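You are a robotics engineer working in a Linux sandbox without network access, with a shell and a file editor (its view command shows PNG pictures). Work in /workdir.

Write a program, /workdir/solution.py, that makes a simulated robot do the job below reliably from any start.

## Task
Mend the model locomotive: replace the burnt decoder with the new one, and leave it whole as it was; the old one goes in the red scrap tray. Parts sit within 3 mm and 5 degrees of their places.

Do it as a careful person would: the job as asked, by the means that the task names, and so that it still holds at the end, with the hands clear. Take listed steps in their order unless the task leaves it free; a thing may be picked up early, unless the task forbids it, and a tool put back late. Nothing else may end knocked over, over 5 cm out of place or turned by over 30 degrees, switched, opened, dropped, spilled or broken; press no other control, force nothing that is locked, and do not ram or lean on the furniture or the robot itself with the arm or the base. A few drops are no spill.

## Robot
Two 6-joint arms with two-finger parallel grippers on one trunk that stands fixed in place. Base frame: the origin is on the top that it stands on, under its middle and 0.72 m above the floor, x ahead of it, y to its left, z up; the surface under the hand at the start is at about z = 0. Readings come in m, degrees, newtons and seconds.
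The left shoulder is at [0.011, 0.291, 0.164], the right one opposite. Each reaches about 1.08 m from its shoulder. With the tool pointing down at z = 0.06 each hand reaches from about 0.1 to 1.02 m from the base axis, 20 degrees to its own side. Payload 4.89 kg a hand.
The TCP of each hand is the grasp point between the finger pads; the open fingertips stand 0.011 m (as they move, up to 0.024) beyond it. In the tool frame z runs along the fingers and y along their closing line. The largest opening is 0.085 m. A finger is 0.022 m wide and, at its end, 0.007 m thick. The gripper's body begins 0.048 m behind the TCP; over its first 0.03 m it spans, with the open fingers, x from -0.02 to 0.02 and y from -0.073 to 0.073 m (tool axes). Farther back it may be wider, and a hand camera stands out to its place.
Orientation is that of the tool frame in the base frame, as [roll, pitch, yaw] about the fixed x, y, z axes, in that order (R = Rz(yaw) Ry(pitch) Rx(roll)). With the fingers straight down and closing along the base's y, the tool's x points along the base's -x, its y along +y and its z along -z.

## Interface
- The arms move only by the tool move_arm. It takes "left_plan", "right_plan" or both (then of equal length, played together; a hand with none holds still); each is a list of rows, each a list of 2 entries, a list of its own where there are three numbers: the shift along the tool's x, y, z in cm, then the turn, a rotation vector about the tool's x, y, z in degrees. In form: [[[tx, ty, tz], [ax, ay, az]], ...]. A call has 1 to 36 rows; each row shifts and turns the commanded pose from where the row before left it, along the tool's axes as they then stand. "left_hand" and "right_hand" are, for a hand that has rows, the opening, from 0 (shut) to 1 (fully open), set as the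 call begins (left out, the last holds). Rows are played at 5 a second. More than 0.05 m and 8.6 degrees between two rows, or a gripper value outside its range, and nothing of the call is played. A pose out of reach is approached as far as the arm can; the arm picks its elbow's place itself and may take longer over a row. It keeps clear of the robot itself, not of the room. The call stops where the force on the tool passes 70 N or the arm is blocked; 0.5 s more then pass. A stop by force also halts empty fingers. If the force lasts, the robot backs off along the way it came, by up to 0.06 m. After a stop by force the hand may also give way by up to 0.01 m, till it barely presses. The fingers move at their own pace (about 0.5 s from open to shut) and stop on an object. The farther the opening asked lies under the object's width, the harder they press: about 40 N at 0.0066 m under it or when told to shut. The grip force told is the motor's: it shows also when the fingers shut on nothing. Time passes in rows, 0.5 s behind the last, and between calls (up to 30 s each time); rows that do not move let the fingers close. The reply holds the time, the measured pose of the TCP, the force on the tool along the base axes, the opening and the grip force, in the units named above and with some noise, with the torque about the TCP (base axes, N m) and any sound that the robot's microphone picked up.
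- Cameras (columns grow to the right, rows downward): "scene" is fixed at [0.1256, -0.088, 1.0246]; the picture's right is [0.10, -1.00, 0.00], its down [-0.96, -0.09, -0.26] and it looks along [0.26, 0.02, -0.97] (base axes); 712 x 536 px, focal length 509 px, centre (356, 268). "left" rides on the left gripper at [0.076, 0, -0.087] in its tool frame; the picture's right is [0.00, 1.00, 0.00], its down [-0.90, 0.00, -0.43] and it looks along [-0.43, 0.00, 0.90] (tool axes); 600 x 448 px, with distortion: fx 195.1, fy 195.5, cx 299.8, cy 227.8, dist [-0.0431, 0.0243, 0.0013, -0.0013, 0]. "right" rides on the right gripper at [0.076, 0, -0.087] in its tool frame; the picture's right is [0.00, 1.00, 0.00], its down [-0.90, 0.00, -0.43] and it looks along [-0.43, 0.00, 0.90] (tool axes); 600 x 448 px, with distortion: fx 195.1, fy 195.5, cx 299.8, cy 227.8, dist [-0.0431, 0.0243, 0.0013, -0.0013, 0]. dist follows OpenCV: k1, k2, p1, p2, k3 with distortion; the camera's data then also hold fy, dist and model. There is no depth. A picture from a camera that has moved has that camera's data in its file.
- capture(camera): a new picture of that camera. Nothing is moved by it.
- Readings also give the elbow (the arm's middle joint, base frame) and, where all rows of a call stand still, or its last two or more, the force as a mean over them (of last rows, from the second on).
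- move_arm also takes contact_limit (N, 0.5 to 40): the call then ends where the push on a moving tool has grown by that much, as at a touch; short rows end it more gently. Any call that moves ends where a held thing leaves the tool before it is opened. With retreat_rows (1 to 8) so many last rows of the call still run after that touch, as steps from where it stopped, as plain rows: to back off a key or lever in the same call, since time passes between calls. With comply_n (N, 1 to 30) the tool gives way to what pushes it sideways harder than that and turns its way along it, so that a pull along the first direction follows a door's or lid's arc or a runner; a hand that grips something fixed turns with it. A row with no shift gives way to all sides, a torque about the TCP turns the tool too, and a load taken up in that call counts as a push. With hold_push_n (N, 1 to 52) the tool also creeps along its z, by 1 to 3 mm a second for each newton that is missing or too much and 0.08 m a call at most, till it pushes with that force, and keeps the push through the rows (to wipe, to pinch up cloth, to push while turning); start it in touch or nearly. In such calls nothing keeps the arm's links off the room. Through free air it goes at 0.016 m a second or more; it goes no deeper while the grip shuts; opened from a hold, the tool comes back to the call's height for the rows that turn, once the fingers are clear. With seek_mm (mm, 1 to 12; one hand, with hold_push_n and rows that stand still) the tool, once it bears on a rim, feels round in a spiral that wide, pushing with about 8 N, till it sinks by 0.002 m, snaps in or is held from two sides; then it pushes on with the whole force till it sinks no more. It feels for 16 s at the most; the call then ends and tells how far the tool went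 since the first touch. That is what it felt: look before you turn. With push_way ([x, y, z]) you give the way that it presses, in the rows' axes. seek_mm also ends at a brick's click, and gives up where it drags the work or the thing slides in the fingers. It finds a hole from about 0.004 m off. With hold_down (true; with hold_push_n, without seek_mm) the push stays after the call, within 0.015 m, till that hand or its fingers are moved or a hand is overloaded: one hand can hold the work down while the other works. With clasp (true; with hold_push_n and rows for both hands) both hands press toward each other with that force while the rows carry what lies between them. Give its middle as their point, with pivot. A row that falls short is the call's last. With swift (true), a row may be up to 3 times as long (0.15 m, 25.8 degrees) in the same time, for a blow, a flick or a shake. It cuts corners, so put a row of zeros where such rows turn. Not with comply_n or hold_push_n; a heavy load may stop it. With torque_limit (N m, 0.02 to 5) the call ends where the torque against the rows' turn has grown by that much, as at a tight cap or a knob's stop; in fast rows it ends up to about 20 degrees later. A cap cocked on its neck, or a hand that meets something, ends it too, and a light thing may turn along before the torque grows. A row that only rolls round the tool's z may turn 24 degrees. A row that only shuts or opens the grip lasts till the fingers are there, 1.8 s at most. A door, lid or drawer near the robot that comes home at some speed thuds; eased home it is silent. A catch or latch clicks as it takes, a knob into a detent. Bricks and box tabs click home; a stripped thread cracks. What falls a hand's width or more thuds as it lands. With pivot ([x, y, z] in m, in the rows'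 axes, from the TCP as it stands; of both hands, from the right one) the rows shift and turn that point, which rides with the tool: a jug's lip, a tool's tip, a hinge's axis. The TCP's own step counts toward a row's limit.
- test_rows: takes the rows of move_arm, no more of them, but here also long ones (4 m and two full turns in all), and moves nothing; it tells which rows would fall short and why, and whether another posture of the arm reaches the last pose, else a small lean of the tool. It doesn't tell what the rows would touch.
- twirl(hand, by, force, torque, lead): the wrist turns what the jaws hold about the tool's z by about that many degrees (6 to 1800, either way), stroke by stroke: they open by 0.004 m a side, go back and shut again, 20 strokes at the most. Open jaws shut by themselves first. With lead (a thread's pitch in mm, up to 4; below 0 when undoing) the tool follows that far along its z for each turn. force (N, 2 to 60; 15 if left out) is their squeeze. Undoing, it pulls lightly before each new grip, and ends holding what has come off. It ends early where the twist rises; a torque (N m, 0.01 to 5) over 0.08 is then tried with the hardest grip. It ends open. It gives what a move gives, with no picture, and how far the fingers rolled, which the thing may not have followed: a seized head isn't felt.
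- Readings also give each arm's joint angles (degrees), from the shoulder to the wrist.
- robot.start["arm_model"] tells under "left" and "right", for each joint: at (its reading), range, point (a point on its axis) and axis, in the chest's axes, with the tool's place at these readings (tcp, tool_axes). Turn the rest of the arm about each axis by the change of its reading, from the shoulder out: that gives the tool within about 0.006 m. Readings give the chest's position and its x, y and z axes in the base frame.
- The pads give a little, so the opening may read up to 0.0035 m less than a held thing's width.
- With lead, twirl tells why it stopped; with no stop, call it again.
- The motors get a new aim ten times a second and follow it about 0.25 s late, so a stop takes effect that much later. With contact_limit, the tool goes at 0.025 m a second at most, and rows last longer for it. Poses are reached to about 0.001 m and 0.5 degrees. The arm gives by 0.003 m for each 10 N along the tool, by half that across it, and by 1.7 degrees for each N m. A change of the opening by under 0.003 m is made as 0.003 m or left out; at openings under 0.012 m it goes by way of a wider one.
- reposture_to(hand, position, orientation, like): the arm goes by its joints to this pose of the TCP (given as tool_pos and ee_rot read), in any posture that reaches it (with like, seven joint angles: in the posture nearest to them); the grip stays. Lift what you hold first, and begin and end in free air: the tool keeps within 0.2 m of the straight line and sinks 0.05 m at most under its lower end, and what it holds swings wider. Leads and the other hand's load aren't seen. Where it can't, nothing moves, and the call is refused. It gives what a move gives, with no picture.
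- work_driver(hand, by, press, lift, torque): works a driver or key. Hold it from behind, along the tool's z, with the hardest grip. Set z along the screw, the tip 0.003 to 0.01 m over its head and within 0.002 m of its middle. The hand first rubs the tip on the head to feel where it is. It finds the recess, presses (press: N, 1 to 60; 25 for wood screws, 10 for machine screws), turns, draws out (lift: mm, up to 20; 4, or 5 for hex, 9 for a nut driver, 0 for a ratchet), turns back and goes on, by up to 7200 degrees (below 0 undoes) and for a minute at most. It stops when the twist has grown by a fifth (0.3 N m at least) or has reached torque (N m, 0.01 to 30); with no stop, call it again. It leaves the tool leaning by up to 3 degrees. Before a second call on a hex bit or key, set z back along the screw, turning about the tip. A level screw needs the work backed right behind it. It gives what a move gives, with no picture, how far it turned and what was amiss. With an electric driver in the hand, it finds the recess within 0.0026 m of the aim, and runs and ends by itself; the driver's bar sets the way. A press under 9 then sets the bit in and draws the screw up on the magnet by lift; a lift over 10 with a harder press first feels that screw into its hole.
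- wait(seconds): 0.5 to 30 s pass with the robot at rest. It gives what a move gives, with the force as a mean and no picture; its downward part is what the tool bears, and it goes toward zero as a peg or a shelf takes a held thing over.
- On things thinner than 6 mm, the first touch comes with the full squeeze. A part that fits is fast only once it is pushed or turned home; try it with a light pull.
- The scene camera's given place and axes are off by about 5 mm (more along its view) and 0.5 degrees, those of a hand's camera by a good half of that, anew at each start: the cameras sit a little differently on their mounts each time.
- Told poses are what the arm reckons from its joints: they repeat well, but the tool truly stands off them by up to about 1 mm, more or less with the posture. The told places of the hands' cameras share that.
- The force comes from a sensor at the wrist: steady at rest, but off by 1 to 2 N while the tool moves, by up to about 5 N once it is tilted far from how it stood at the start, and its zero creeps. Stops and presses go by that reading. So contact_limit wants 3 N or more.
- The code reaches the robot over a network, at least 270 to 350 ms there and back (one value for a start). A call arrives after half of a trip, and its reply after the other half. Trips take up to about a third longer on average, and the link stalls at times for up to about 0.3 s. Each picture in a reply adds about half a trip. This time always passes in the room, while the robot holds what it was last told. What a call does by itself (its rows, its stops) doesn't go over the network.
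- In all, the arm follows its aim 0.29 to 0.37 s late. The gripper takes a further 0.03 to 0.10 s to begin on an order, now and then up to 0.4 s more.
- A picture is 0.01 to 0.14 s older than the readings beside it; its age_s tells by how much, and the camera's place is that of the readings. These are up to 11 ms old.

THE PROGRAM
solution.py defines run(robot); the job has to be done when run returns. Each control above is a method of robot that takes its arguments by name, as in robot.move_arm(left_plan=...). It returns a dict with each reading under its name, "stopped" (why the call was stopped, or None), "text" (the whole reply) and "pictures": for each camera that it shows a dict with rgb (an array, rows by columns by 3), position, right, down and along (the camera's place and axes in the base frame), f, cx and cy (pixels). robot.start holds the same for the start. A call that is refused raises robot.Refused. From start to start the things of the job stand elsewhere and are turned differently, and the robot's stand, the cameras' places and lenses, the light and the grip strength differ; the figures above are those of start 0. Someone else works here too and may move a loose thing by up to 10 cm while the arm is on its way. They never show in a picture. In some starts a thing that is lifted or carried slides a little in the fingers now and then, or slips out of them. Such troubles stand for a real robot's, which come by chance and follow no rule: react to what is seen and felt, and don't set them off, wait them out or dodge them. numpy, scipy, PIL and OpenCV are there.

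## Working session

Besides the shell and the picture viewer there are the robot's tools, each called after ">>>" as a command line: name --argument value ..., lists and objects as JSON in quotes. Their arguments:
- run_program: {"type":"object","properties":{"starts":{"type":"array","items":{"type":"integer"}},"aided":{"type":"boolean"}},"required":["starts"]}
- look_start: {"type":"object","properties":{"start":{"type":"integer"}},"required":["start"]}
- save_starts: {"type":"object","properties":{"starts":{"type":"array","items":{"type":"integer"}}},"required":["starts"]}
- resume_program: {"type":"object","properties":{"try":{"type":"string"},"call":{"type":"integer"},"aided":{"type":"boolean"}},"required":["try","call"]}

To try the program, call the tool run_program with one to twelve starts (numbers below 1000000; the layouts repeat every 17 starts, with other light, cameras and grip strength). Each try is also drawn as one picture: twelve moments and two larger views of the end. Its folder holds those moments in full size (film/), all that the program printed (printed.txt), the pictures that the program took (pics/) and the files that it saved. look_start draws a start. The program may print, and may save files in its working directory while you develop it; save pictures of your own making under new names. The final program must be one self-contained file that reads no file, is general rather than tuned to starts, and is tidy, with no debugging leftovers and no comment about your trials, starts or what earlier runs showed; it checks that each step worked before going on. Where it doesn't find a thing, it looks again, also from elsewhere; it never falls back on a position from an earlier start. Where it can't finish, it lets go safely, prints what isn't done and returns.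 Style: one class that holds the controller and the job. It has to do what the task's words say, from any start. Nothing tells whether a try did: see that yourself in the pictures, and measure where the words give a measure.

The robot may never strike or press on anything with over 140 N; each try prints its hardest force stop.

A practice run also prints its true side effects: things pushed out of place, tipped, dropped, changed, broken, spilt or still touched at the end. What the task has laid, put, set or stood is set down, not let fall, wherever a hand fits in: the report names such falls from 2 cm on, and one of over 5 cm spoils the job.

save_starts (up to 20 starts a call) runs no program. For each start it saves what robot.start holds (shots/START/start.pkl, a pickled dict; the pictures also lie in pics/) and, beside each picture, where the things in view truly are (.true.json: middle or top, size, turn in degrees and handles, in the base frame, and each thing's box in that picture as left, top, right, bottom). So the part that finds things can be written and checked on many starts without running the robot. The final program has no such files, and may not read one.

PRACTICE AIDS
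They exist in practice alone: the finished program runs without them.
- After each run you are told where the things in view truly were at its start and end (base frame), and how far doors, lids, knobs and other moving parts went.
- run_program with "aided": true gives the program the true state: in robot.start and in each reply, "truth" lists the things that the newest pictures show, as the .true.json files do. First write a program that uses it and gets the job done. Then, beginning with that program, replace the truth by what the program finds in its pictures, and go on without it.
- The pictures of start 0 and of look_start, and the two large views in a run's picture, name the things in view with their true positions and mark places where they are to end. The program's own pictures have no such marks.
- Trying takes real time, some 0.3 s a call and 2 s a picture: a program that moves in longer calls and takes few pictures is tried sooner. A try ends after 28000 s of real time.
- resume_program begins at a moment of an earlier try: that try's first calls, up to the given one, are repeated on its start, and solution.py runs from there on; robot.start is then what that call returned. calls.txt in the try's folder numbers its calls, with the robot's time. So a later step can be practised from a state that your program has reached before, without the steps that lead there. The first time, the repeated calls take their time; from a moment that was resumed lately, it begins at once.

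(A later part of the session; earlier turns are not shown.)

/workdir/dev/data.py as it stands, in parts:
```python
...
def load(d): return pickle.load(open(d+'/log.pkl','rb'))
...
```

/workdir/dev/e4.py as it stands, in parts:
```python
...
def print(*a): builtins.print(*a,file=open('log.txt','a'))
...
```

```bash
cd /workdir && sed -n 22,75p runs/042_start70/log.txt | grep -v "look_at\|recognise\|best_grip\|examine" | cut -c1-215; python3 - <<'EOF'
import pickle
L=pickle.load(open('/workdir/runs/042_start70/log.pkl','rb'))
print(L[12]['truth']['engine hood']); print(L[12]['truth']['locomotive chassis'])
EOF
```

```text
32.1 #15 > pick hood grip([-0.0, 0.0, 9.7]h180.0t180.0 [0. 0. 0.] o0.052 c0.00)
 confirm chassis v6 = None [226.8, -57.0, 0.0]h-91.2t0.0 TRUE [0.227, -0.057, 0.056] -91.0 0 (0.1s)
 settle  = None [-0.7  -0.46 -0.27] [-0.3   0.01  0.27] #21 (0.0s)
      #23 50.1 {'left_hand': 0.45176470588235285} ['heard: pop'] [0.226, -0.0817, 0.0806] [0.2, -0.3, 0.0] 0.04
      TRUTH moved engine hood [0.226, -0.081, 0.077] -91.0 -> [0.226, -0.08, 0.084] -91.0 0
pick hood grip([-0.0, 0.0, 9.7]h180.0t180.0 [0. 0. 0.] o0.052 c0.00) = None [0.52 0.7  9.4 ] TRUE [0.225, -0.081, 0.112] -91.0 1 (0.2s)
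54.5 #25 > press_home hood 0.04 0.0015
 check_load v8 = True [0.01 0.18 9.5 ] [-0.1 -0.1 -0.1] world [225.1, -82.1, 106.0]h-90.8t0.2 TRUE [0.225, -0.081, 0.112] -91.0 1 (0.0s)
 check_load v9 = True [-0.34 -0.08  9.64] [-0.1 -0.1 -0.1] world [226.2, -82.7, 111.4]h-91.4t0.2 TRUE [0.226, -0.081, 0.117] -92.0 0 (0.0s)
 confirm chassis v9 = None [226.5, -57.3, 0.0]h-91.2t0.0 TRUE [0.227, -0.057, 0.056] -91.0 0 (0.1s)
 settle  = None [-0.47 -0.58  0.16] [ 0.18 -0.28  0.34] #30 (0.0s)
 check_load v10 = True [-0.38 -0.19  9.56] [-0.1  0.1  0.1] world [226.1, -82.8, 83.2]h-91.5t0.1 TRUE [0.226, -0.081, 0.089] -92.0 0 (0.0s)
 settle  = None [-0.02  0.25  0.14] [-0.01  0.11  0.17] #33 (0.0s)
      #34 70.4 {'contact_limit': 4} ["stopped in row 11 (left hand): the force on the tool changed by as much as was asked; the commanded pose now lies on the row's line, as far along as the tool got"] [0.2261, -0.0
 feel_down [226.2, -81.1, 80.6]h88.9t179.9 0.004 = 0.001438  (0.0s)
      #35 73.0 {'hold_push_n': 26} ['heard: snap'] [0.2264, -0.0816, 0.0804] [-1.9, 5.2, 24.8] 0.04
 73.0 #35 > let_go 
79.8 #40 > pick hood grip([-0.0, 0.0, 9.7]h180.0t180.0 [0. 0. 0.] o0.052 c0.00)
 confirm chassis v12 = None [226.8, -57.2, 0.0]h-91.1t0.0 TRUE [0.227, -0.057, 0.056] -91.0 0 (0.1s)
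 settle  = None [-0.04 -0.29  0.03] [-0.1  -0.2  -0.19] #45 (0.0s)
!! pick hood grip([-0.0, 0.0, 9.7]h180.0t180.0 [0. 0. 0.] o0.052 c0.00): RuntimeError the hood did not come free
99.7 #50 > back_off 
104.3 #55 > pick hood grip([-0.0, 0.0, 22.7]h180.0t180.0 [0. 0. 0.] o0.052 c3.60)
 confirm chassis v16 = None [226.9, -57.6, 0.0]h-91.0t0.0 TRUE [0.227, -0.057, 0.056] -91.0 0 (0.1s)
 settle  = None [ 0.37 -0.11  1.13] [-0.3   0.01 -0.06] #61 (0.0s)
!! pick hood grip([-0.0, 0.0, 22.7]h180.0t180.0 [0. 0. 0.] o0.052 c3.60): RuntimeError the hood did not come free
125.3 #66 > back_off 
129.5 #71 > pick hood grip([-0.0, 0.0, 9.7]h180.0t180.0 [0. 0. 0.] o0.052 c6.37)
 confirm chassis v20 = None [226.7, -58.6, 0.0]h-90.9t0.0 TRUE [0.227, -0.058, 0.056] -91.0 0 (0.1s)
 settle  = None [ 0.63  0.38 -0.87] [-0.2  -0.1   0.01] #77 (0.0s)
!! pick hood grip([-0.0, 0.0, 9.7]h180.0t180.0 [0. 0. 0.] o0.052 c6.37): RuntimeError the hood did not come free
150.9 #82 > back_off 
155.5 #87 > pick hood grip([-0.0, 0.0, 22.7]h180.0t180.0 [0. 0. 0.] o0.052 c9.81)
 confirm chassis v24 = None [227.5, -59.7, 0.0]h-90.7t0.0 TRUE [0.228, -0.059, 0.056] -91.0 0 (0.1s)
 settle  = None [-0.15 -0.15  0.23] [-0.   -0.2   0.07] #93 (0.0s)
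!! pick hood grip([-0.0, 0.0, 22.7]h180.0t180.0 [0. 0. 0.] o0.052 c9.81): RuntimeError the hood did not come free
177.1 #98 > back_off 
{'name': 'engine hood', 'centre': [0.226, -0.081, 0.077], 'size': [0.098, 0.04, 0.049], 'yaw': -91.0, 'tilt': 0, 'foot_top_z': [0.052, 0.101]}
{'name': 'locomotive chassis', 'centre': [0.227, -0.057, 0.056], 'size': [0.23, 0.096, 0.111], 'yaw': -91.0, 'tilt': 0, 'foot_top_z': [0.0, 0.111]}
```

```bash
cd /workdir && ls && ls runs | tail -20 && cat src/0_head.py src/1_motion.py
```

```text
dev
pics
runs
shots
solution.py
src
src_v1
src_v2
src_v3
start0
033_start64
033_start65
033_start66
034_start60
035_start64
036_start60
037_start64
038_start37
039_start60
040_start64
041_start37
042_start33
042_start37
042_start39
042_start60
042_start64
042_start67
042_start68
042_start69
042_start70
"""Replaces the burnt decoder of a model locomotive, working with the left arm and the camera on its hand.

Every thing is modelled as a few coloured boxes. The models are matched to the pictures to find the things,
and the same boxes keep the arm clear of them. A step that goes wrong raises RuntimeError and is begun afresh
from what is then seen. Poses are 4 x 4 matrices; lengths are in m and angles in degrees, unless noted.
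"""
import re
from itertools import product
from types import SimpleNamespace

import cv2
import numpy as np
from scipy import ndimage
from scipy.sparse.csgraph import dijkstra
from scipy.spatial.distance import cdist
from scipy.spatial.transform import Rotation

MM = 0.001
X, Y, Z = np.eye(3)
WIDE_OPEN = 0.085
HOVER = 0.035  # the height over a grip or a place from which the hand comes straight down


# Poses

def turned(vector):
    """Rotation matrix of a rotation vector."""
    return cv2.Rodrigues(np.radians(np.asarray(vector, float)))[0]


def turn_of(matrix):
    """Rotation vector of a rotation matrix or a pose."""
    return Rotation.from_matrix(matrix[:3, :3]).as_rotvec(degrees=True)


def frame(place=(0, 0, 0), axes=np.eye(3)):
    pose = np.eye(4)
    pose[:3, :3], pose[:3, 3] = axes, place
    return pose


def inverse(pose):
    return frame(-pose[:3, :3].T @ pose[:3, 3], pose[:3, :3].T)


def carried(pose, points):
    """Points of a thing's own frame, as they lie when it has that pose."""
    return np.asarray(points) @ pose[:3, :3].T + pose[:3, 3]


def raised(pose, height):
    return frame(Z * height) @ pose


def nudged(pose, change, axes=np.eye(3)):
    """The pose shifted by change[:3] (mm) along the axes and turned by change[3:] about its own origin."""
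    return frame(pose[:3, 3] + axes @ change[:3] * MM, turned(axes @ change[3:]) @ pose[:3, :3])


def heading(pose):
    return np.degrees(np.arctan2(pose[1, 0], pose[0, 0]))


def facing(tool):
    """The yaw toward which a tool's camera looks."""
    return np.degrees(np.arctan2(-tool[0, 1], tool[1, 1]))


def tilt(pose):
    return np.degrees(np.arccos(np.clip(pose[2, 2], -1, 1)))


def wrapped(angle):
    return (angle + 180) % 360 - 180


def apart(a, b):
    """Distance and angle between two poses."""
    return np.linalg.norm(a[:3, 3] - b[:3, 3]), np.linalg.norm(turn_of(inverse(a) @ b))


def pointing_down(yaw, lean=0):
    """Tool axes with the camera looking toward yaw; a positive lean lifts the camera."""
    return turned(Z * yaw) @ turned(Y * (180 + lean))


def between(start, goal, step, about=0):
    """Poses along a straight line, at most a step apart, turning round the vertical by about so many degrees."""
    change = goal[:3, :3] @ start[:3, :3].T
    _, _, z, w = Rotation.from_matrix(change).as_quat()
    spin = about + wrapped(2 * np.degrees(np.arctan2(z, w)) - about)
    lean, shift = turn_of(turned(-Z * spin) @ change), goal[:3, 3] - start[:3, 3]
    count = 1 + int(max(np.linalg.norm(shift) / step, np.hypot(spin, np.linalg.norm(lean)) / 7.5))
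    return [frame(start[:3, 3] + shift * t, turned(Z * spin * t) @ turned(lean * t) @ start[:3, :3])
            for t in np.arange(1, count + 1) / count]


# Shapes and clearance

def reach_of_tips(opening):
    """How far the fingertips stand beyond the TCP; they advance as they shut."""
    return np.sqrt(0.057 ** 2 - (opening / 2 - 0.0055) ** 2) - 0.0324


def moved(poses, spheres):
    """Spheres (x, y, z, radius) carried to a pose, or to each of many."""
    centres = spheres[:, :3] @ np.swapaxes(poses[..., :3, :3], -1, -2) + poses[..., None, :3, 3]
    return np.concatenate([centres, np.broadcast_to(spheres[:, 3:], (*centres.shape[:-1], 1))], -1)


def lowest(spheres):
    return (spheres[..., 2] - spheres[..., 3]).min(-1)


def gap(spheres, solids, balls):
    """The least distance of each set of spheres from the balls and the solids, each a pose and its boxes."""
    def outside(points, parts):
        out = np.maximum(parts[:, 0] - points[:, None], points[:, None] - parts[:, 1])
        return (np.linalg.norm(np.maximum(out, 0), axis=2) + np.minimum(out.max(2), 0)).min(1)

    centres, radii = spheres[..., :3].reshape(-1, 3), spheres[..., 3].ravel()
    gaps = (cdist(centres, balls[:, :3]) - balls[:, 3]).min(1, initial=1)
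    for pose, parts in solids:
        local = carried(inverse(pose), centres)
        margin = radii[:, None] + 0.04
        near = np.all((local > parts.min((0, 1)) - margin) & (local < parts.max((0, 1)) + margin), 1)
        gaps[near] = np.minimum(gaps[near], outside(local[near], parts))
    return np.minimum(gaps - radii, 0.04).reshape(spheres.shape[:-1]).min(-1)


def arm_spheres(corners):
    """Spheres along an arm's links, from the corners of its middle line: shoulder, elbow (2), wrist (3), hand."""
    links = ((0.06, 12, 0), (0.06, 4, 0), (0.042, 14, 0), (0.044, 5, 0.15), (0.044, 4, 0.15), (0.044, 5, 0.1))
    spheres = []
    for start, end, (radius, count, overhang) in zip(corners, corners[1:], links):
        centres = np.linspace(start + overhang * (start - end), end, count, axis=-2)
        spheres.append(np.concatenate([centres, np.full_like(centres[..., :1], radius)], -1))
    return np.concatenate(spheres, -2)


def cloud(box):
    """Points all through a box."""
    return np.array(list(product(*np.linspace(*box, 9).T)))


def filled(shape):
    """Points all through a model, as spheres without a radius."""
    grids = [product(*[np.linspace(a, b, 2 + int((b - a) / 0.016)) for a, b in box.T], [0]) for box in shape.boxes]
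    return np.array([point for grid in grids for point in grid])


def resting(name, pose, floor=0):
    """The pose, lowered or raised till the named thing touches a floor."""
    return raised(pose, floor - lowest(moved(pose, filled(MODELS[name]))))


def boxes(*limits):
    """Boxes from (x0, x1, y0, y1, z0, z1) in mm, as an array [box, low or high, axis] in m."""
    return np.array(limits, float).reshape(-1, 3, 2).transpose(0, 2, 1) * MM


def cast(parts, origin, directions):
    """How many times its direction each ray goes till it meets each box: [box, ...], infinite for a miss."""
    pace = 1 / np.moveaxis(directions + 1e-9, -1, 0).astype(np.float32, order="C")
    reaches = []
    for box in parts:
        low, high = (np.moveaxis(np.atleast_2d(corner - origin), -1, 0).astype(np.float32) * pace for corner in box)
        enter, leave = np.minimum(low, high).max(0), np.maximum(low, high).min(0)
        reaches.append(np.where((enter <= leave) & (leave > 0), enter, np.inf))
    return np.array(reaches)


# Looks

def lettering(word):
    """The ink of a decoder's label, 0.25 mm a pixel, less what looks the same when turned half round."""
    canvas = cv2.putText(np.zeros((200, 900), np.uint8), word, (20, 150), cv2.FONT_HERSHEY_SIMPLEX, 5, 255, 22)
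    left, top, width, height = cv2.boundingRect(canvas)
    ink = cv2.resize(np.float32(canvas[top:top + height, left:left + width]), (75, 10), interpolation=cv2.INTER_AREA)
    ink = cv2.GaussianBlur(np.pad(ink, ((11, 12), (7, 7))), (0, 0), 1.3)
    ink -= ink[::-1, ::-1].copy()
    ink -= cv2.GaussianBlur(ink, (0, 0), 14)
    return ink / np.linalg.norm(ink)


def sort_colours(rgb):
    """For each colour, every pixel's vote for (above 0) or against it, with the picture balanced by the mat's green."""
    smooth = cv2.GaussianBlur(rgb, (3, 3), 0.6).astype(np.float32)
    for _ in range(2):
        hue, saturation, value = cv2.split(cv2.cvtColor(smooth, cv2.COLOR_RGB2HSV))
        green = (hue > 110) & (hue < 192) & (saturation > 0.14) & (value > 35)
        if green.mean() > 0.05:
            smooth *= np.float32([101, 140, 119]) / np.median(smooth[green], 0)
    hue = wrapped(hue)
    vivid, neutral = (saturation > 0.45) & (value > 45), (saturation < 0.24) & ~green
    blue = (hue > -153) & (hue < -85) & (saturation > np.where(hue < -145, 0.42, 0.27)) & (value > 55)
    rosy = ~vivid & (hue > -50) & (hue < 15)
    masks = dict(green=green, blue=blue, grey=neutral, pale=neutral & (value > 100),
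                 white=(saturation < 0.3) & ~green & (value > 125), dark=(saturation < 0.55) & ~green & (value < 110),
                 red=vivid & (np.abs(hue) < 13), orange=vivid & (hue >= 13) & (hue < 40),
                 yellow=vivid & (hue >= 40) & (hue < 72), pink=rosy & (saturation > 0.1) & (value > 125))
    votes = {colour: 2 * mask.astype(np.int8) - 1 for colour, mask in masks.items()}

    # Pixels in deep shade or in glare abstain.
    glare = (value > 150) & (np.abs(hue - 15) < 15) & (saturation > 0.14) & (saturation < 0.6) & ~masks["orange"]
    votes["blue"][~blue & (hue > -160) & (hue < -20) & (saturation > 0.27) & (value < 125)] = 0
    votes["pink"][~masks["pink"] & (rosy & (value > 70) | (rgb[..., 0] > 250))] = 0
    votes["orange"][glare] = 0
    votes["black"] = np.maximum(votes["dark"], votes["grey"]) * ~glare
    votes["not green"] = -np.int8(green)
    votes["label"] = np.where(masks["white"], 1, np.where(blue | vivid | (value < 58), -1, 0)).astype(np.int8)
    return dict(votes, any=0 * votes["dark"])


def model(*parts):
    """A thing as boxes. A part is (colour, rounding of its edges in mm or None if they are not measured, limits)."""
    return SimpleNamespace(parts=parts, colours=[part[0] for part in parts], boxes=boxes(*[part[2] for part in parts]))


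# Weights of red, green and blue in which a part of this colour is brighter than what lies around it.
TINTS = dict(orange=(1, -0.4, -0.6), blue=(-0.5, -0.5, 1), yellow=(0.5, 0.5, -1), green=(-0.5, 1, -0.5),
             label=(0.7, 0.3, 0), grey=(1, -1.4, 0.4), pale=(0.8, -0.8, 0.8), pink=(1, -1, 0))

# A thing is sought by the colour of its first box. The second box of a loose part is what stands out from its body.
DECODER = (("blue", 1, (-14.8, 14.8, -8.8, 8.8, -6, 6)),                            # body
           ("dark", None, (-6.5, 6.5, -3.5, 3.5, -12, -6)),                         # plug
           ("label", 0, (-11.5, 11.5, -5, 5, 6, 6.1)))
MODELS = {
    "chassis": model(("orange", None, (-76, -28, -25, 25, 52, 106)),                # cab
                     ("pale", 2.3, (-78.7, -27.2, -27.5, 27.5, 105.4, 111)),        # roof
                     ("grey", 1.1, (-114.8, 114.8, -47.9, 47.9, 0, 11)),            # stand
                     ("grey", None, (-82, 82, -27, 27, 10, 52)),                    # frame
                     ("yellow", 0.3, (82, 84.2, -28.1, 28.1, 25, 51.5)),            # buffer beams
                     ("yellow", None, (-84, -82, -28, 28, 25, 51.5)),
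                     ("green", 0, (29.9, 60, -14.1, 14.1, 52, 52.8)),               # circuit board
                     ("grey", None, (37.5, 56.5, -6.5, 6.5, 52, 61)),               # socket
                     ("any", None, (-16, 29, -9, 9, 52, 70)),                       # motor
                     ("grey", None, (-95, 95, -5, 5, 10, 36)),                      # couplings
                     ("grey", None, (63, 68, -17, 17, 52, 58)),                     # bars that locate the hood
                     ("grey", None, (-21, -16, -17, 17, 52, 58))),
    "hood": model(("orange", 0.2, (-49.25, 49.25, -20.2, 20.2, -19, 19.4)),
                  ("black", None, (-2, 2, -2, 2, 19, 30)),                          # chimney
                  ("black", None, (-49.3, 49.3, -14, 14, -12, 13)),                 # grilles
                  ("any", None, (-46, 46, -20.25, 20.25, -16, -12)),                # stripes
                  ("not green", None, (-46, 46, -17, 17, -19.05, 0))),              # hollow
    "new decoder": model(*DECODER),
    "old decoder": model(*DECODER,
                         ("any", None, (-4, 16, -10, 10, 6, 6.5)),                  # scorch mark
                         ("dark", None, (0, 12, -6, 6, 6, 6.6))),
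    "tray": model(("red", None, (-60, 60, -45, 45, 0, 4)),
                  ("red", None, (-60, -57, -45, 45, 0, 26)), ("red", None, (57, 60, -45, 45, 0, 26)),
                  ("red", None, (-60, 60, -45, -42, 0, 26)), ("red", None, (-60, 60, 42, 45, 0, 26))),
    "holder": model(("pink", 0.5, (-40, 40, -30, 30, 0, 12))),
    "leaflet": model(*[("any", None, (19 * step, 207, -212, 212, 0, 33.5 * (step + 1))) for step in range(8)]),
}
LEAFLET_FOOT = model(("white", None, (0, 25, -210, 210, 0, 1)), ("green", None, (-12, 20, -240, 240, -1, 0)))
MAST = boxes((-110, 75, -50, 50, 0, 130), (-60, 25, -35, 35, 0, 1200))

# Where the parts belong on the chassis, in mm.
SEATS = {"hood": np.array([24.2, 0, 71]), "old decoder": np.array([47, 0, 67]), "new decoder": np.array([47, 0, 67])}
TWINS = {"old decoder": "new decoder", "new decoder": "old decoder"}
HALF_TURN = frame(axes=turned(Z * 180))
LOOKOUT = frame((0.29, -0.03, 0.36), pointing_down(0))

# How far (mm along, degrees about x, y, z) a pose may be from its estimate.
STANDING = np.array([10, 10, 0, 0, 0, 10])
LOOSE = np.array([5, 5, 5, 15, 15, 15])
IN_HAND = np.array([1.5, 0.3, 6, 0.3, 8, 0.5])
MOUNT = np.array([3, 3, 5, 0.4, 0.4, 0.4])
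    def __init__(self, robot):
        self.robot, self.state, self.arms = robot, robot.start, robot.start["arm_model"]
        self.chest = frame(self.state["chest position"], np.array(self.state["chest axes"]).T)
        self.camera = (inverse(self.tool()) @ self.camera_pose(self.state["pictures"]["left"]))[:3, 3]
        self.mount = np.eye(4)                     # how the camera truly sits, against its told place
        self.fixtures = {"mast": (np.eye(4), MAST)}
        self.idle_arm = self.right_arm()
        self.poses = {}                            # things at rest
        self.released = {}                         # parts as the hand last left them
        self.fitted = ["old decoder", "hood"]      # parts on the chassis
        self.held, self.in_hand, self.held_width = None, None, 0
        self.latched = False                       # whether the last sound of a catch was its snap
        self.failed_grips = []                     # tool poses where the part now wanted could not be taken
        self.snags = []                            # balls round places where the held part met something unseen

    # What is where

    def shape(self, name, ignore=()):
        """A thing's model; that of the chassis includes the parts on it."""
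        if name != "chassis":
            return MODELS[name]
        extras = [(colour, rounding, np.add(limits, np.repeat(SEATS[part], 2)))
                  for part in self.fitted if part not in ignore for colour, rounding, limits in MODELS[part].parts]
        return model(*MODELS[name].parts, *extras)

    def solids(self, ignore=()):
        """The pose and the boxes of all that stands in the arm's way."""
        things = [(pose, self.shape(name, ignore).boxes) for name, pose in self.poses.items() if name not in ignore]
        return things + list(self.fixtures.values())

    def seat(self, name):
        return self.poses["chassis"] @ frame(SEATS[name] * MM)

    def pose_of(self, name):
        return self.seat(name) if name in self.fitted else self.poses[name]

    # Kinematics and clearance

    def tool(self, hand="left"):
        axes = Rotation.from_euler("xyz", self.state[hand + "_ee_rot"], degrees=True).as_matrix()
        return frame(self.state[hand + "_tool_pos"], axes)

    def joints(self, hand="left"):
        return np.array(self.state[hand + "_joint angles"], float)

    def width(self):
        return self.state["left_gripper_width"]

    def below_lookout(self):
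        return LOOKOUT[2, 3] - self.tool()[2, 3]

    def chain(self, hand, angles):
        """The joints' points and axes and the tool's pose at these joint angles."""
        arm, pose, points, axes = self.arms[hand], self.chest, [], []
        for point, axis, change in zip(np.array(arm["point"]), np.array(arm["axis"]), angles - arm["at"]):
            points.append(carried(pose, point))
            axes.append(pose[:3, :3] @ axis)
            turn = turned(axis * change)
            pose = pose @ frame(point - turn @ point, turn)
        return np.array(points), np.array(axes), pose @ frame(arm["tcp"], np.array(arm["tool_axes"]).T)

    def column(self, hand):
        """Spheres over the base of an arm."""
        top = carried(self.chest, self.arms[hand]["point"][0])
        return np.linspace([*top[:2], 0, 0.075], [*top, 0.07], 6)

    def right_arm(self):
        """Spheres over the right arm as it stands."""
        (base, shoulder, _, elbow, wrist1, wrist2, _), axes, tool = self.chain("right", self.joints("right"))
        corners = [shoulder, elbow + axes[1] * ((shoulder - elbow) @ axes[1]), elbow, wrist1, wrist2,
                   carried(tool, Z * carried(inverse(tool), wrist2)[2]), tool[:3, 3]]
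        housing = np.linspace([*base, 0.065], [*base + 1.15 * (shoulder - base), 0.065], 5)
        return np.vstack([self.column("right"), housing, arm_spheres(corners)])

    def left_arm(self, tools):
        """The left arm in its usual posture at each of many tool poses.

        Returns its spheres, a measure of the room left to the joints' limits, and the yaw wound up in the wrist.
        """
        arm = self.arms["left"]
        points, (_, across, *_, roll, _) = np.array(arm["point"]), np.array(arm["axis"])
        aside = np.abs((points - points[0]) @ across)
        upper, fore = (np.linalg.norm(np.cross(points[k] - points[i], across)) for i, k in ((1, 3), (3, 4)))
        base, (x, y, z, tcp) = carried(self.chest, points[0]), np.moveaxis(tools[:, :3], 2, 0)
        crossing = tcp - z * ((arm["tcp"] - points[5]) @ arm["tool_axes"][2])
        radius = np.linalg.norm((crossing - base)[:, :2], axis=1)
        bearing = np.arctan2(*(crossing - base).T[1::-1]) + np.arcsin(np.minimum(aside[5] / radius, 1))
        ahead = np.c_[np.cos(bearing), np.sin(bearing), 0 * bearing]
        right = np.cross(ahead, Z)
        bend = np.linalg.norm(np.cross(right, z), axis=1)
        link = np.cross(right, z) / np.maximum(bend, 0.01)[:, None]
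        wrist = crossing - link * abs((points[6] - points[5]) @ roll) - aside[5] * right
        span = np.linalg.norm(wrist - base, axis=1, keepdims=True)
        along, way = (upper ** 2 - fore ** 2 + span ** 2) / (2 * span), (wrist - base) / span
        elbow = base + way * along + np.cross(right, way) * np.sqrt(np.maximum(upper ** 2 - along ** 2, 0))
        corners = [base + aside[1] * right, elbow + aside[1] * right, elbow + aside[3] * right,
                   wrist + aside[4] * right, wrist + aside[5] * right, crossing, tcp - 0.105 * z]
        twist = np.degrees(np.arctan2(-np.sum(link * y, 1), -np.sum(link * x, 1)))
        limits = [np.sum((elbow - base) * ahead, 1) + 0.55 * upper,     # leaning back
                  upper + fore - 0.015 - span[:, 0],                    # stretched out
                  span[:, 0] - 0.14,                                    # folded up
                  radius - aside[5] - 0.03,                             # over its own base
                  bend - 0.35,                                          # wrist straight
                  (arm["range"][6][1] - 4 - np.abs(twist)) / 100]       # wrist wound up
        return arm_spheres(corners), np.min(limits, 0), twist + np.degrees(bearing)

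    def hand_spheres(self, opening):
        """Spheres in the tool frame that cover fingers, knuckles and camera."""
        tip, pad = reach_of_tips(opening), opening / 2
        finger = [(x, pad + 0.0035, tip - back, 0.0035)
                  for x in (-0.0075, 0, 0.0075) for back in (0.0035, 0.011, 0.019)]
        finger += [(x, pad + 0.009, tip - back, 0.009) for x in (-0.005, 0.005) for back in (0.031, 0.043)]
        finger += [(0, pad * 0.7 + 0.026, tip - 0.06, 0.018), (0, pad * 0.35 + 0.04, -0.068, 0.022)]
        body = [(0, 0, -0.068, 0.022), (*self.camera - 0.012 * Z, 0.032), (0.045, 0, -0.12, 0.025)]
        return np.vstack([finger, np.array(finger) * [1, -1, 1, 1], body])

    def hand_and_load(self, opening):
        spheres = self.hand_spheres(opening)
        return np.vstack([spheres, moved(self.in_hand, filled(MODELS[self.held]))]) if self.held else spheres

    def hand_room(self, tools, hand, solids):
        """The room round the hand at each pose; the controller keeps it well away from the robot itself."""
        spheres, robot = moved(tools, hand), np.vstack([self.idle_arm, self.column("left")]) + [0, 0, 0, 0.014]
        return np.minimum(gap(spheres, solids, robot), lowest(spheres) + MM)

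    def arm_room(self, tools, solids):
        """The room round the left arm at each pose, beyond a margin."""
        spheres, to_limits, _ = self.left_arm(tools)
        return np.minimum(np.minimum(gap(spheres, solids, self.idle_arm), lowest(spheres)) - 0.012, to_limits)

    def fits(self, tools, hand, margin, solids):
        """Whether hand and arm are clear at each pose."""
        return (self.hand_room(tools, hand, solids) > margin) & (self.arm_room(tools, solids) > 0)

    # Motion

    def rows(self, poses, hand="left"):
        """The controller's rows for a way through the poses."""
        steps = [inverse(a) @ b for a, b in zip([self.tool(hand)] + poses, poses)]
        return [[(step[:3, 3] * 100).tolist(), turn_of(step).tolist()] for step in steps]

    def play(self, poses, hand="left", opening=None, **options):
        """Leads the tool through the poses and returns why it stopped early, or None."""
        rows = self.rows(poses, hand)
        if opening is not None:
            options[hand + "_hand"] = float(np.clip(opening / WIDE_OPEN, 0, 1))
        for first in range(0, len(rows), 36):
            self.state = self.robot.move_arm(**{hand + "_plan": rows[first:first + 36]}, **options)
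            for sound in re.findall(r"snap|pop", " ".join(re.findall(r"heard:.*", self.state["text"]))):
                self.latched = sound == "snap"
            if self.held and self.width() < self.held_width - 4 * MM:
                raise RuntimeError(f"the {self.note_slip()} slipped in the fingers")
            if self.state["stopped"]:
                return self.state["stopped"]
        return None

    def note_slip(self):
        """The fingers have shut further: their load has fallen, or hangs from their tips. Returns its name."""
        name = self.held
        if self.width() > 3 * MM:
            self.in_hand, self.held_width = frame(Z * 0.03) @ self.in_hand, self.width()
        else:
            self.held = None
            self.poses[name] = self.released[name] = resting(name, self.tool() @ self.in_hand)
        return name

    def go(self, poses, **options):
        if self.play(poses, **options):
            raise RuntimeError(f"the arm was stopped ({self.state['stopped']})")

    def slide(self, goal, step=0.015, **options):
        self.go(between(self.tool(), goal, step) + [goal] * 2, **options)

    def settle(self, goal):
        """Comes to a pose in free air, to within a fraction of a millimetre."""
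        for _ in range(2):
            distance, angle = apart(self.tool(), goal)
            if distance > 0.3 * MM or angle > 0.4:
                self.slide(goal, 0.005)
        if apart(self.tool(), goal)[0] > 2 * MM:
            raise RuntimeError("the arm fell short of its aim")

    def feel_down(self, goal, beyond):
        """Lowers the tool to a pose and beyond till it touches. Returns how far above the pose it stopped."""
        near = raised(goal, min(8 * MM, self.tool()[2, 3] - goal[2, 3]))
        self.play(between(self.tool(), near, 3 * MM) + between(near, raised(goal, -beyond), MM), contact_limit=4)
        return self.tool()[2, 3] - goal[2, 3]

    def grip(self, opening):
        self.play([self.tool()] * 4, opening=opening)

    def route(self, goal, opening=None):
        """A short clear way to a pose, by points over its ends and over the mat's middle; None if there is none.

        Where an end lacks the wanted margin, the way goes straight up or down there.
        """
        hand, solids = self.hand_and_load(opening or self.width()), self.solids()
        step, margin = (0.025, 0.02) if self.held else (0.035, 0.015)

        def room(tools):
            return np.minimum(self.arm_room(tools, solids), self.hand_room(tools, hand, solids) - margin)

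        ends = (self.tool(), goal)
        rises = [0, 0.02, 0.04, 0.07, 0.1, 0.14, 0.19, 0.25]
        hubs = [frame(place, turned(Z * swing) @ end[:3, :3]) for place, end, swing
                in product(product((0.24, 0.36), (-0.15, 0.08), (0.14, 0.24, 0.34)), ends, (-25, 25))]
        nodes = np.array([raised(end, rise) for rise in rises for end in ends] + hubs)
        lack, yaws = np.minimum(room(nodes), 0), self.left_arm(nodes)[2]
        usable = lack >= np.r_[np.tile(lack[:2], len(rises)), np.zeros(len(hubs))] - MM
        usable[1] = lack[1] > -margin
        stack = np.r_[np.tile([-1, -2], len(rises)), np.arange(len(hubs))]
        costs = cdist(nodes[:, :3, 3], nodes[:, :3, 3]) + np.abs(yaws - yaws[:, None]) / 1000 + 0.03
        costs -= 60 * (stack != stack[:, None]) * (lack + lack[:, None])
        costs[~usable], costs[:, ~usable], legs = np.inf, np.inf, {}

        # The legs of the cheapest way are checked one by one; a blocked leg is struck out and the way sought anew.
        while (towards := dijkstra(costs, indices=1, return_predecessors=True)[1])[0] >= 0:
            poses, a = [], 0
            while a != 1:
                b = towards[a]
                if (a, b) not in legs:
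                    legs[a, b] = between(nodes[a], nodes[b], step, yaws[b] - yaws[a])
                    least = np.linspace(lack[a], lack[b], len(legs[a, b]) + 1)[1:] - 2 * MM
                    if np.any(room(np.array(legs[a, b])) < least):
                        costs[b, a] = np.inf
                        break
                poses, a = poses + legs[a, b] + [nodes[b]], b
            else:
                return poses
        return None

    def can_reach(self, goal, opening=None):
        """Whether a clear way leads to above a pose, and the robot confirms that it can follow it down to there."""
        poses = self.route(raised(goal, HOVER), opening)
        return bool(poses) and "fall short" not in self.robot.test_rows(
            left_plan=self.rows(poses[::-1 - len(poses) // 30][::-1] + [goal]))["text"]

    def travel(self, goal):
        poses = self.route(goal)
        if poses is None:
            raise RuntimeError("there is no clear way for the arm")
        self.go(poses)

    def park_idle_arm(self):
        """Stands the right arm upright and turns its shoulder away from the work."""
        start = self.joints("right")
        folded = np.array([min(start[0], -30), -33, 0, 82, 49, 90, start[6]])
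        away = np.r_[-140, folded[1:]]
        upright = np.array([-140, -8, 0, 26, 18, 90, start[6]])
        way = np.vstack([np.linspace(start, folded, 14), np.linspace(folded, away, 18), np.linspace(away, upright, 10)])
        poses = [self.chain("right", angles)[2] for angles in way]
        offset = inverse(poses[0]) @ self.tool("right")
        poses = [pose @ offset for pose in poses]
        if self.play(poses, "right"):
            reached = np.argmin(np.abs(way - self.joints("right")).max(1))
            self.play(between(self.tool("right"), poses[max(reached - 3, 0)], 0.03), "right")
        self.idle_arm = self.right_arm()
```

```bash
cd /workdir && cat src/3_job.py
```

```text
    # Choosing grips and places

    @staticmethod
    def grips(name, pose):
        """Ways to hold a part that lies so: the tool's pose in the part's frame, the width held, and a cost."""
        def pinched(points, slack=0):
            from_pad = np.abs(points[:, ::2] - [aside, depth - 0.018])
            return points[np.all(from_pad < np.add([0.011, 0.018], slack), 1)]

        clouds = [cloud(box) for box in MODELS[name].boxes[:2]]
        deepest, least_share = (13 * MM, 0.06) if name == "hood" else (8.5 * MM, 0.2)
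        closings = [(Z * 0, 0), (Z * 180, 0), (Z * 90, 0.3), (-Z * 90, 0.3), (X * 90, 1), (-X * 90, 1)]
        for (turn, drawback), lean in product(closings, range(-180, 180, 10)):
            axes = turned(turn) @ pointing_down(0, lean)
            slant = 180 - tilt(pose[:3, :3] @ axes)
            if slant > 62 or abs(pose[2, :3] @ axes[:, 1]) > 0.6:
                continue
            body, stub = (points @ axes for points in clouds)
            half = body.max(0)
            for shift, depth in product((0, 0.5, -0.5, 1, -1), np.arange(deepest, -half[2], -deepest / 4)):
                aside = shift * half[0]
                held = pinched(body)
                surely, perhaps = (np.r_[body[:, 1], pinched(stub, slack)[:, 1]] for slack in (-3 * MM, 5 * MM))
                width = np.ptp(surely)
                at_pads, at_knuckles = (depth - body[np.abs(body[:, 0] - aside) < half_width, 2].min()
                                        for half_width in (0.011, 0.02))
                is_firm = len(held) > least_share * len(body) and at_pads > 7 * MM
                if is_firm and at_knuckles < 0.042 and np.ptp(perhaps) - MM < width < 0.045:
                    place = axes @ [aside, surely.min() + width / 2, depth - reach_of_tips(width)]
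                    cost = drawback + (deepest - depth) / deepest + 2 * abs(shift) + (slant / 40) ** 2
                    yield SimpleNamespace(pose=frame(place, axes), width=width, cost=cost)

    @staticmethod
    def is_seating_grip(grip_pose):
        """Whether a part is held well, straight from above, with the camera on the side of the cab."""
        ahead, _, above = grip_pose[:3, 3]
        return apart(grip_pose, frame(axes=pointing_down(0)))[1] < 9 and abs(ahead) < 4.5 * MM and above < 0.027

    @staticmethod
    def next_grip(pose, error):
        """Roughly the tool's pose to take a part up again: for seating if it is upright, else leaning to right it."""
        x, y = pose[:2, 2 if tilt(pose) > 1 else 0]
        return frame(pose[:3, 3] + Z * 0.02, pointing_down(np.degrees(np.arctan2(y, x)) + error, tilt(pose) / 2))

    def places_on_mat(self, name, near):
        """Poses, with their costs, for a part on free mat near a point: upright, or else as a step toward that."""
        room = np.linalg.norm(MODELS[name].boxes[0, 1]) + (0.03 if name == "hood" else 0.05)
        grid = np.array(list(product(np.arange(0.14, 0.55, 0.02), np.arange(-0.3, 0.27, 0.02))))
        spheres = np.array([[[x, y, 0.01, room], [x, y, 0.2, 0.13]] for x, y in grid])
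        spare = [[*pose[:3, 3], 0.06] for other, pose in self.poses.items() if "decoder" in other and other != name]
        grid = grid[gap(spheres, self.solids([name]), np.vstack([self.idle_arm, *spare, *self.snags])) > 0]
        posts = np.array([self.column("left")[0, :2], self.column("right")[0, :2], (0, 0)])
        cramp = np.maximum([0.38, 0.25, 0.27] - cdist(grid, posts), 0).sum(1)
        spots = []
        for spot in grid[np.argsort(np.linalg.norm(grid - near[:2], axis=1) + 3 * cramp)]:
            if len(spots) < 5 and all(np.linalg.norm(spot - other) > 0.06 for other in spots):
                spots.append(spot)
        now = tilt(self.tool() @ self.in_hand if self.held == name else self.pose_of(name))
        axis, rolls = (Y, (0, 90, -90)) if name == "hood" else (X, (0, 43, -43, 90, -90, 110, -110))
        rests = [(resting(name, frame(axes=turned(axis * roll))), abs(roll) / 10)
                 for roll in rolls if abs(roll) < now + 12]
        places = [(frame((*spot, 0), turned(Z * yaw)) @ rest, cost + rank / 2)
                  for (rank, spot), yaw, (rest, cost) in product(enumerate(spots), range(0, 360, 20), rests)]
        retakes = np.reshape([self.next_grip(pose, error) for pose, _ in places for error in (-14, 0, 14)], (-1, 4, 4))
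        is_handy = self.fits(retakes, self.hand_spheres(0.052), 0.005, self.solids([name])).reshape(-1, 3).all(1)
        return [(pose, cost + 4 * (not handy))
                for (pose, cost), handy in zip(places, is_handy) if handy or tilt(pose) > 1]

    def places_in_tray(self):
        """Poses, with their costs, for the old decoder on the tray's floor."""
        tray = self.poses["tray"]
        return [(resting("old decoder", tray @ frame(X * shift, turned(Z * yaw) @ turned(axis * roll)), 4 * MM),
                 abs(shift) * 40 + abs(roll) / 30)
                for shift, yaw, (axis, roll) in product((0, 0.02, -0.02), range(0, 360, 30),
                                                        [(Y, 0), (Y, 15), (Y, 30), (X, 90), (X, -90), (X, 180)])]

    def rank_places(self, name, grip_pose, width, places, start):
        """Those places (pose, cost) where the hand can let go of a part held so, the handiest from a start first."""
        if not places:
            return []
        hand, solids = np.vstack([self.hand_spheres(width + 0.012), self.hand_spheres(width)]), self.solids([name])
        poses, costs = map(np.array, zip(*places))
        tools = poses @ grip_pose
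        yaws = self.left_arm(np.array([start, *tools]))[2]
        slants = np.degrees(np.arccos(-tools[:, 2, 2].clip(-1, 1)))
        costs = costs + (slants / 40) ** 2 + np.abs(yaws[1:] - yaws[0]) / 120
        kept = np.flatnonzero((slants < 66.5) & (np.abs(tools[:, 2, 1]) < 0.3) & (lowest(moved(tools, hand)) > MM / 2))
        for up in (0, HOVER):
            kept = kept[self.fits(raised(tools[kept], up), hand, 1.5 * MM, solids)] if len(kept) else kept
        return [(poses[index], costs[index]) for index in kept[np.argsort(costs[kept])]]

    def nearness_to_failures(self, tool):
        """How many failed grips a tool's pose repeats; one that it only resembles counts for less."""
        return sum(max(0, 1 - np.dot(apart(tool, other), (1 / 0.04, 1 / 45))) for other in self.failed_grips)

    def best_grip(self, name, places=None):
        """The handiest grip that can take a part where it lies and bring it to one of the places, or onto its seat."""
        pose, others, options = self.pose_of(name), self.solids([name]), []
        for grip in sorted(self.grips(name, pose), key=lambda grip: grip.cost):
            if len(options) > 12 and grip.cost > sorted(option.cost for option in options)[12]:
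                break
            if places is None and not self.is_seating_grip(grip.pose):
                continue
            tools = np.array([raised(pose @ grip.pose, up) for up in (0, 0.012, HOVER)])
            for squeeze, play, margin in ((0, 0.012, 2.5 * MM), (1, 0.008, 1.5 * MM), (3, 0.005, 0.5 * MM)):
                opened = self.hand_spheres(grip.width + play)
                if (self.hand_room(tools[0], opened, [(pose, MODELS[name].boxes)]) > 0
                        and self.fits(tools, np.vstack([opened, self.hand_spheres(grip.width)]), margin, others).all()):
                    onward = [(None, 0)]
                    if places is not None:
                        onward = self.rank_places(name, grip.pose, grip.width, places, tools[0])
                    if onward:
                        grip.opening = grip.width + play
                        grip.cost += squeeze + onward[0][1] + 4 * self.nearness_to_failures(tools[0])
                        options.append(grip)
                    break
        options.sort(key=lambda grip: grip.cost)
        return next((grip for grip in options[:30] if self.can_reach(pose @ grip.pose, grip.opening)), None)

    # Handling parts

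    def push_clear(self, name):
        """Pushes a part toward free mat with the shut fingertips, if there is a way to."""
        pose, hand, others = self.poses[name], self.hand_spheres(0), self.solids([name])
        points, strokes = moved(pose, filled(MODELS[name])), []
        for yaw, length in product(range(0, 360, 10), (0.06, 0.12)):
            way = turned(Z * yaw) @ X
            shifts = np.array([frame(way * distance) for distance in np.linspace(0, length, 7)])
            rooms = gap(moved(shifts, points), others, self.idle_arm)
            if rooms.min() < min(rooms[0], 0) - 4 * MM:
                continue
            tips = pose[:3, 3] + way * (np.min((points[:, :3] - pose[:3, 3]) @ way) - 0.02) - Z * 2 * MM
            for swing, lean in product(range(0, 360, 45), (0, 15, -15, 30)):
                start = frame(tips, pointing_down(yaw + swing, lean)) @ frame(-Z * reach_of_tips(0))
                if (self.fits(np.array([start, raised(start, HOVER)]), hand, 0, self.solids()).all()
                        and self.fits(shifts @ start, hand, 0, others).all()):
                    remoteness = np.linalg.norm(pose[:3, 3] + way * length - (0.3, -0.05, 0))
                    strokes.append((0.1 * remoteness - rooms[-1] + abs(lean) / 3000, start, shifts[-1]))
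        for _, start, shift in sorted(strokes, key=lambda stroke: stroke[0])[:20]:
            if self.can_reach(start, MM):
                self.grip(0)
                self.travel(raised(start, HOVER))
                self.slide(start, 5 * MM, contact_limit=5)
                self.play(between(start, shift @ start, 5 * MM), contact_limit=5)
                self.play([frame(-0.1 * shift[:3, 3]) @ self.tool()])
                self.poses[name] = frame(self.tool()[:3, 3] - start[:3, 3]) @ pose
                return

    def pick(self, name, grip):
        """Takes a part and lifts it clear, making sure that it is between the fingers and comes free."""
        if grip is None:
            if name in self.poses:
                self.push_clear(name)
            raise RuntimeError(f"the fingers find no room round the {name}")
        landmark = "chassis" if name in self.fitted else name
        self.failed_grips.append(self.pose_of(name) @ grip.pose)
        self.grip(grip.opening)
        self.travel(raised(self.pose_of(name) @ grip.pose, HOVER))
        self.confirm(landmark, self.glance(landmark))
        target = self.pose_of(name) @ grip.pose
        over = raised(target, HOVER - 5 * MM)
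        self.go(between(self.tool(), over, 4 * MM) + between(over, target, 4 * MM), contact_limit=5)
        self.settle(target)
        if self.likeness(landmark, self.poses[landmark], self.snapshot()) < -0.35:
            raise RuntimeError(f"the {landmark} was no longer where it had been")
        start, weight = self.tool(), self.state["left_ft_force"][2]
        self.grip(grip.width - 2 * MM if name in self.fitted else 0)  # a light grip till it is off its catch
        width = self.width()
        if abs(width - grip.width) > 4 * MM:
            self.grip(grip.opening)
            raise RuntimeError(f"the fingers did not shut on the {name}")
        self.slide(raised(start, 7.5 * MM), 2 * MM)
        if weight - self.state["left_ft_force"][2] > 10:
            self.slide(start, 2 * MM)
            self.grip(grip.opening)
            raise RuntimeError(f"the {name} did not come free")
        self.held, self.held_width, self.in_hand = name, width, inverse(start) @ self.pose_of(name)
        self.fitted = [part for part in self.fitted if part != name]
        self.poses.pop(name, None)
        self.failed_grips.clear()
        self.slide(raised(start, HOVER), 0.008, opening=0)

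    def let_go(self):
        """Opens the fingers and lifts them off the part."""
        name, self.held, self.snags = self.held, None, []
        self.poses[name] = self.released[name] = self.tool() @ self.in_hand
        self.grip(self.held_width + 0.012)
        self.slide(raised(self.tool(), HOVER), 0.008)

    def set_down(self, places, into=None):
        """Sets the held part down at one of the places, and lets go once it is felt to rest."""
        name = self.held
        self.check_load(self.glance(name))
        ranked = self.rank_places(name, inverse(self.in_hand), self.held_width, places, self.tool())
        place = next((pose for pose, _ in ranked[:30] if self.can_reach(pose @ inverse(self.in_hand))), None)
        if place is None:
            raise RuntimeError(f"there is no room to set the {name} down")
        self.travel(raised(place @ inverse(self.in_hand), HOVER))
        view = self.glance(into)
        if into:
            self.confirm(into, view)
        is_measured = self.check_load(view)
        if self.feel_down(place @ inverse(self.in_hand), 0.04) > 7 * MM and is_measured and len(self.snags) < 2:
            self.snags.append([*place[:3, 3], 0.02])
            raise RuntimeError(f"something is in the way of the {name}")
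        self.let_go()

    def fetch_upright(self, name):
        """Takes a loose part in the seating grip, setting it upright on the mat first where that is needed."""
        for _ in range(6):
            if not self.held:
                views = self.examine(name, 3)
                is_known = name == "hood" or self.read_label(views) > 0.2 or tilt(self.poses[name]) < 10
                self.pick(name, is_known and self.best_grip(name)
                          or self.best_grip(name, self.places_on_mat(name, self.poses[name][:3, 3])))
            if self.is_seating_grip(inverse(self.in_hand)):
                return
            self.put_load_aside()
        raise RuntimeError(f"the {name} could not be taken the right way up")

    def press_home(self, name, clear, ahead):
        """Brings the held part over its seat, lowers it by touch and presses till its catch snaps.

        It is measured at the height clear over the seat, and comes down from there so far ahead of the cab.
        """
        def aim(height, forward=0):
            return self.seat(name) @ frame((forward, 0, height)) @ inverse(self.in_hand)

        self.check_load(self.glance(name))
        self.travel(aim(clear, ahead))
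        for _ in range(3):
            view = self.glance("chassis")
            self.check_load(view)
            if not self.is_seating_grip(inverse(self.in_hand)):
                raise RuntimeError(f"the {name} has slid too far in the fingers")
            self.confirm("chassis", view)
            self.settle(aim(clear, ahead))
            self.slide(aim(0.012, ahead), 4 * MM, contact_limit=5)
            self.check_load(self.snapshot())
            self.settle(aim(0.01))
            self.latched = False
            on_rim = self.feel_down(aim(0), 4 * MM) > 3.5 * MM
            for force in (26, 36):
                if not self.latched:
                    self.play([self.tool()] * 8, hold_push_n=force, **(dict(seek_mm=3) if on_rim else {}))
            if self.latched:
                self.let_go()
                return
            self.slide(raised(self.tool(), 0.016), 3 * MM)
            self.slide(aim(clear, ahead), 0.008)
        self.put_load_aside()
        raise RuntimeError(f"the {name} did not snap home")

    def check_seated(self, name):
        """Makes sure by pictures from two sides that a part sits true on its seat."""
        views = self.examine(name, 2)
        fitted = self.fit(name, self.seat(name), views, LOOSE)[0]
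        distance, angle = apart(fitted, self.seat(name))
        is_there = min(self.likeness(name, fitted, view) for view in views) > 0.4
        if not (self.latched and is_there and distance < 2.8 * MM and angle < 5):
            raise RuntimeError(f"the {name} does not sit true")
        self.fitted.append(name)
        del self.poses[name]

    def is_scrapped(self):
        """Looks whether the old decoder lies in the tray."""
        if not self.recognise("tray", self.examine("old decoder", 2)):
            self.examine("tray", 1)
        x, y, z = np.abs(carried(inverse(self.poses["tray"]), self.poses["old decoder"][:3, 3]))
        return x < 0.057 and y < 0.042 and z < 0.024

    # The job

    def prepare(self):
        if self.below_lookout() > 5 * MM:
            self.slide(raised(self.tool(), self.below_lookout()), 0.035)
        self.survey()
        self.calibrate()
        self.search("new decoder")

    def take_hood_off(self):
        if "hood" in self.fitted:
            self.examine("chassis", 1)
            self.pick("hood", self.best_grip("hood"))
        self.fetch_upright("hood")
        away = self.poses["chassis"][:3, 3] - self.poses["new decoder"][:3, 3]
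        self.set_down(self.places_on_mat("hood", self.tool()[:3, 3] + 0.1 * away / np.linalg.norm(away)))
        self.examine("hood", 1)

    def scrap_old_decoder(self):
        name = "old decoder"
        if not self.held:
            if name not in self.fitted and self.is_scrapped():
                return
            self.examine(*(("chassis", 1) if name in self.fitted else (name, 3)))
            self.pick(name, self.best_grip(name) or self.best_grip(name, self.places_in_tray())
                      or self.best_grip(name, self.places_on_mat(name, self.poses[name][:3, 3])))
        self.examine("tray", 1)
        self.set_down(self.places_in_tray(), "tray")
        if not self.is_scrapped():
            raise RuntimeError("the old decoder is not in the tray")

    def fit_new_decoder(self):
        self.fetch_upright("new decoder")
        self.press_home("new decoder", 0.02, 0)
        self.check_seated("new decoder")

    def put_hood_on(self):
        self.fetch_upright("hood")
        self.press_home("hood", 0.075, 1.5 * MM)
        self.check_seated("hood")

    def back_off(self):
        """Lifts the hand, opens it if it has shut on nothing, and looks what has become of the things."""
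        self.play(between(self.tool(), raised(self.tool(), np.clip(self.below_lookout(), 0, HOVER)), 0.008))
        if not self.held and self.width() < 0.02:
            self.grip(0.03)
        self.glance()

    def put_load_aside(self):
        if self.held:
            self.set_down(self.places_on_mat(self.held, self.tool()[:3, 3]))

    def attempt(self, step):
        """Does a step, starting it afresh from what is seen after each trouble. Returns the last trouble, or None."""
        trouble = None
        for count in range(9):
            try:
                if trouble:
                    self.back_off()
                if count % 3 == 2:
                    self.put_load_aside()
                step()
                return None
            except Exception as error:
                trouble = error
        return trouble

    def withdraw(self):
        """Sets down what is still held, straight below if no better place is found, and lifts the hand clear."""
        self.attempt(self.put_load_aside)
        if self.held:
            self.feel_down(resting(self.held, self.tool() @ self.in_hand) @ inverse(self.in_hand), 0.02)
            self.let_go()
        self.travel(LOOKOUT)

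    def run(self):
        steps = {"finding the things": self.prepare, "taking the hood off": self.take_hood_off,
                 "scrapping the old decoder": self.scrap_old_decoder, "fitting the new decoder": self.fit_new_decoder,
                 "putting the hood back": self.put_hood_on, "checking the scrap tray": self.scrap_old_decoder}
        self.park_idle_arm()
        for index, step in enumerate(steps.values()):
            if trouble := self.attempt(step):
                print(f"Stopped, as {trouble}. Not done: {', '.join(list(steps)[index:])}.")
                break
        else:
            print("The new decoder is in, the hood is back on and the old decoder lies in the scrap tray.")
        self.attempt(self.withdraw)


def run(robot):
    Mender(robot).run()
```

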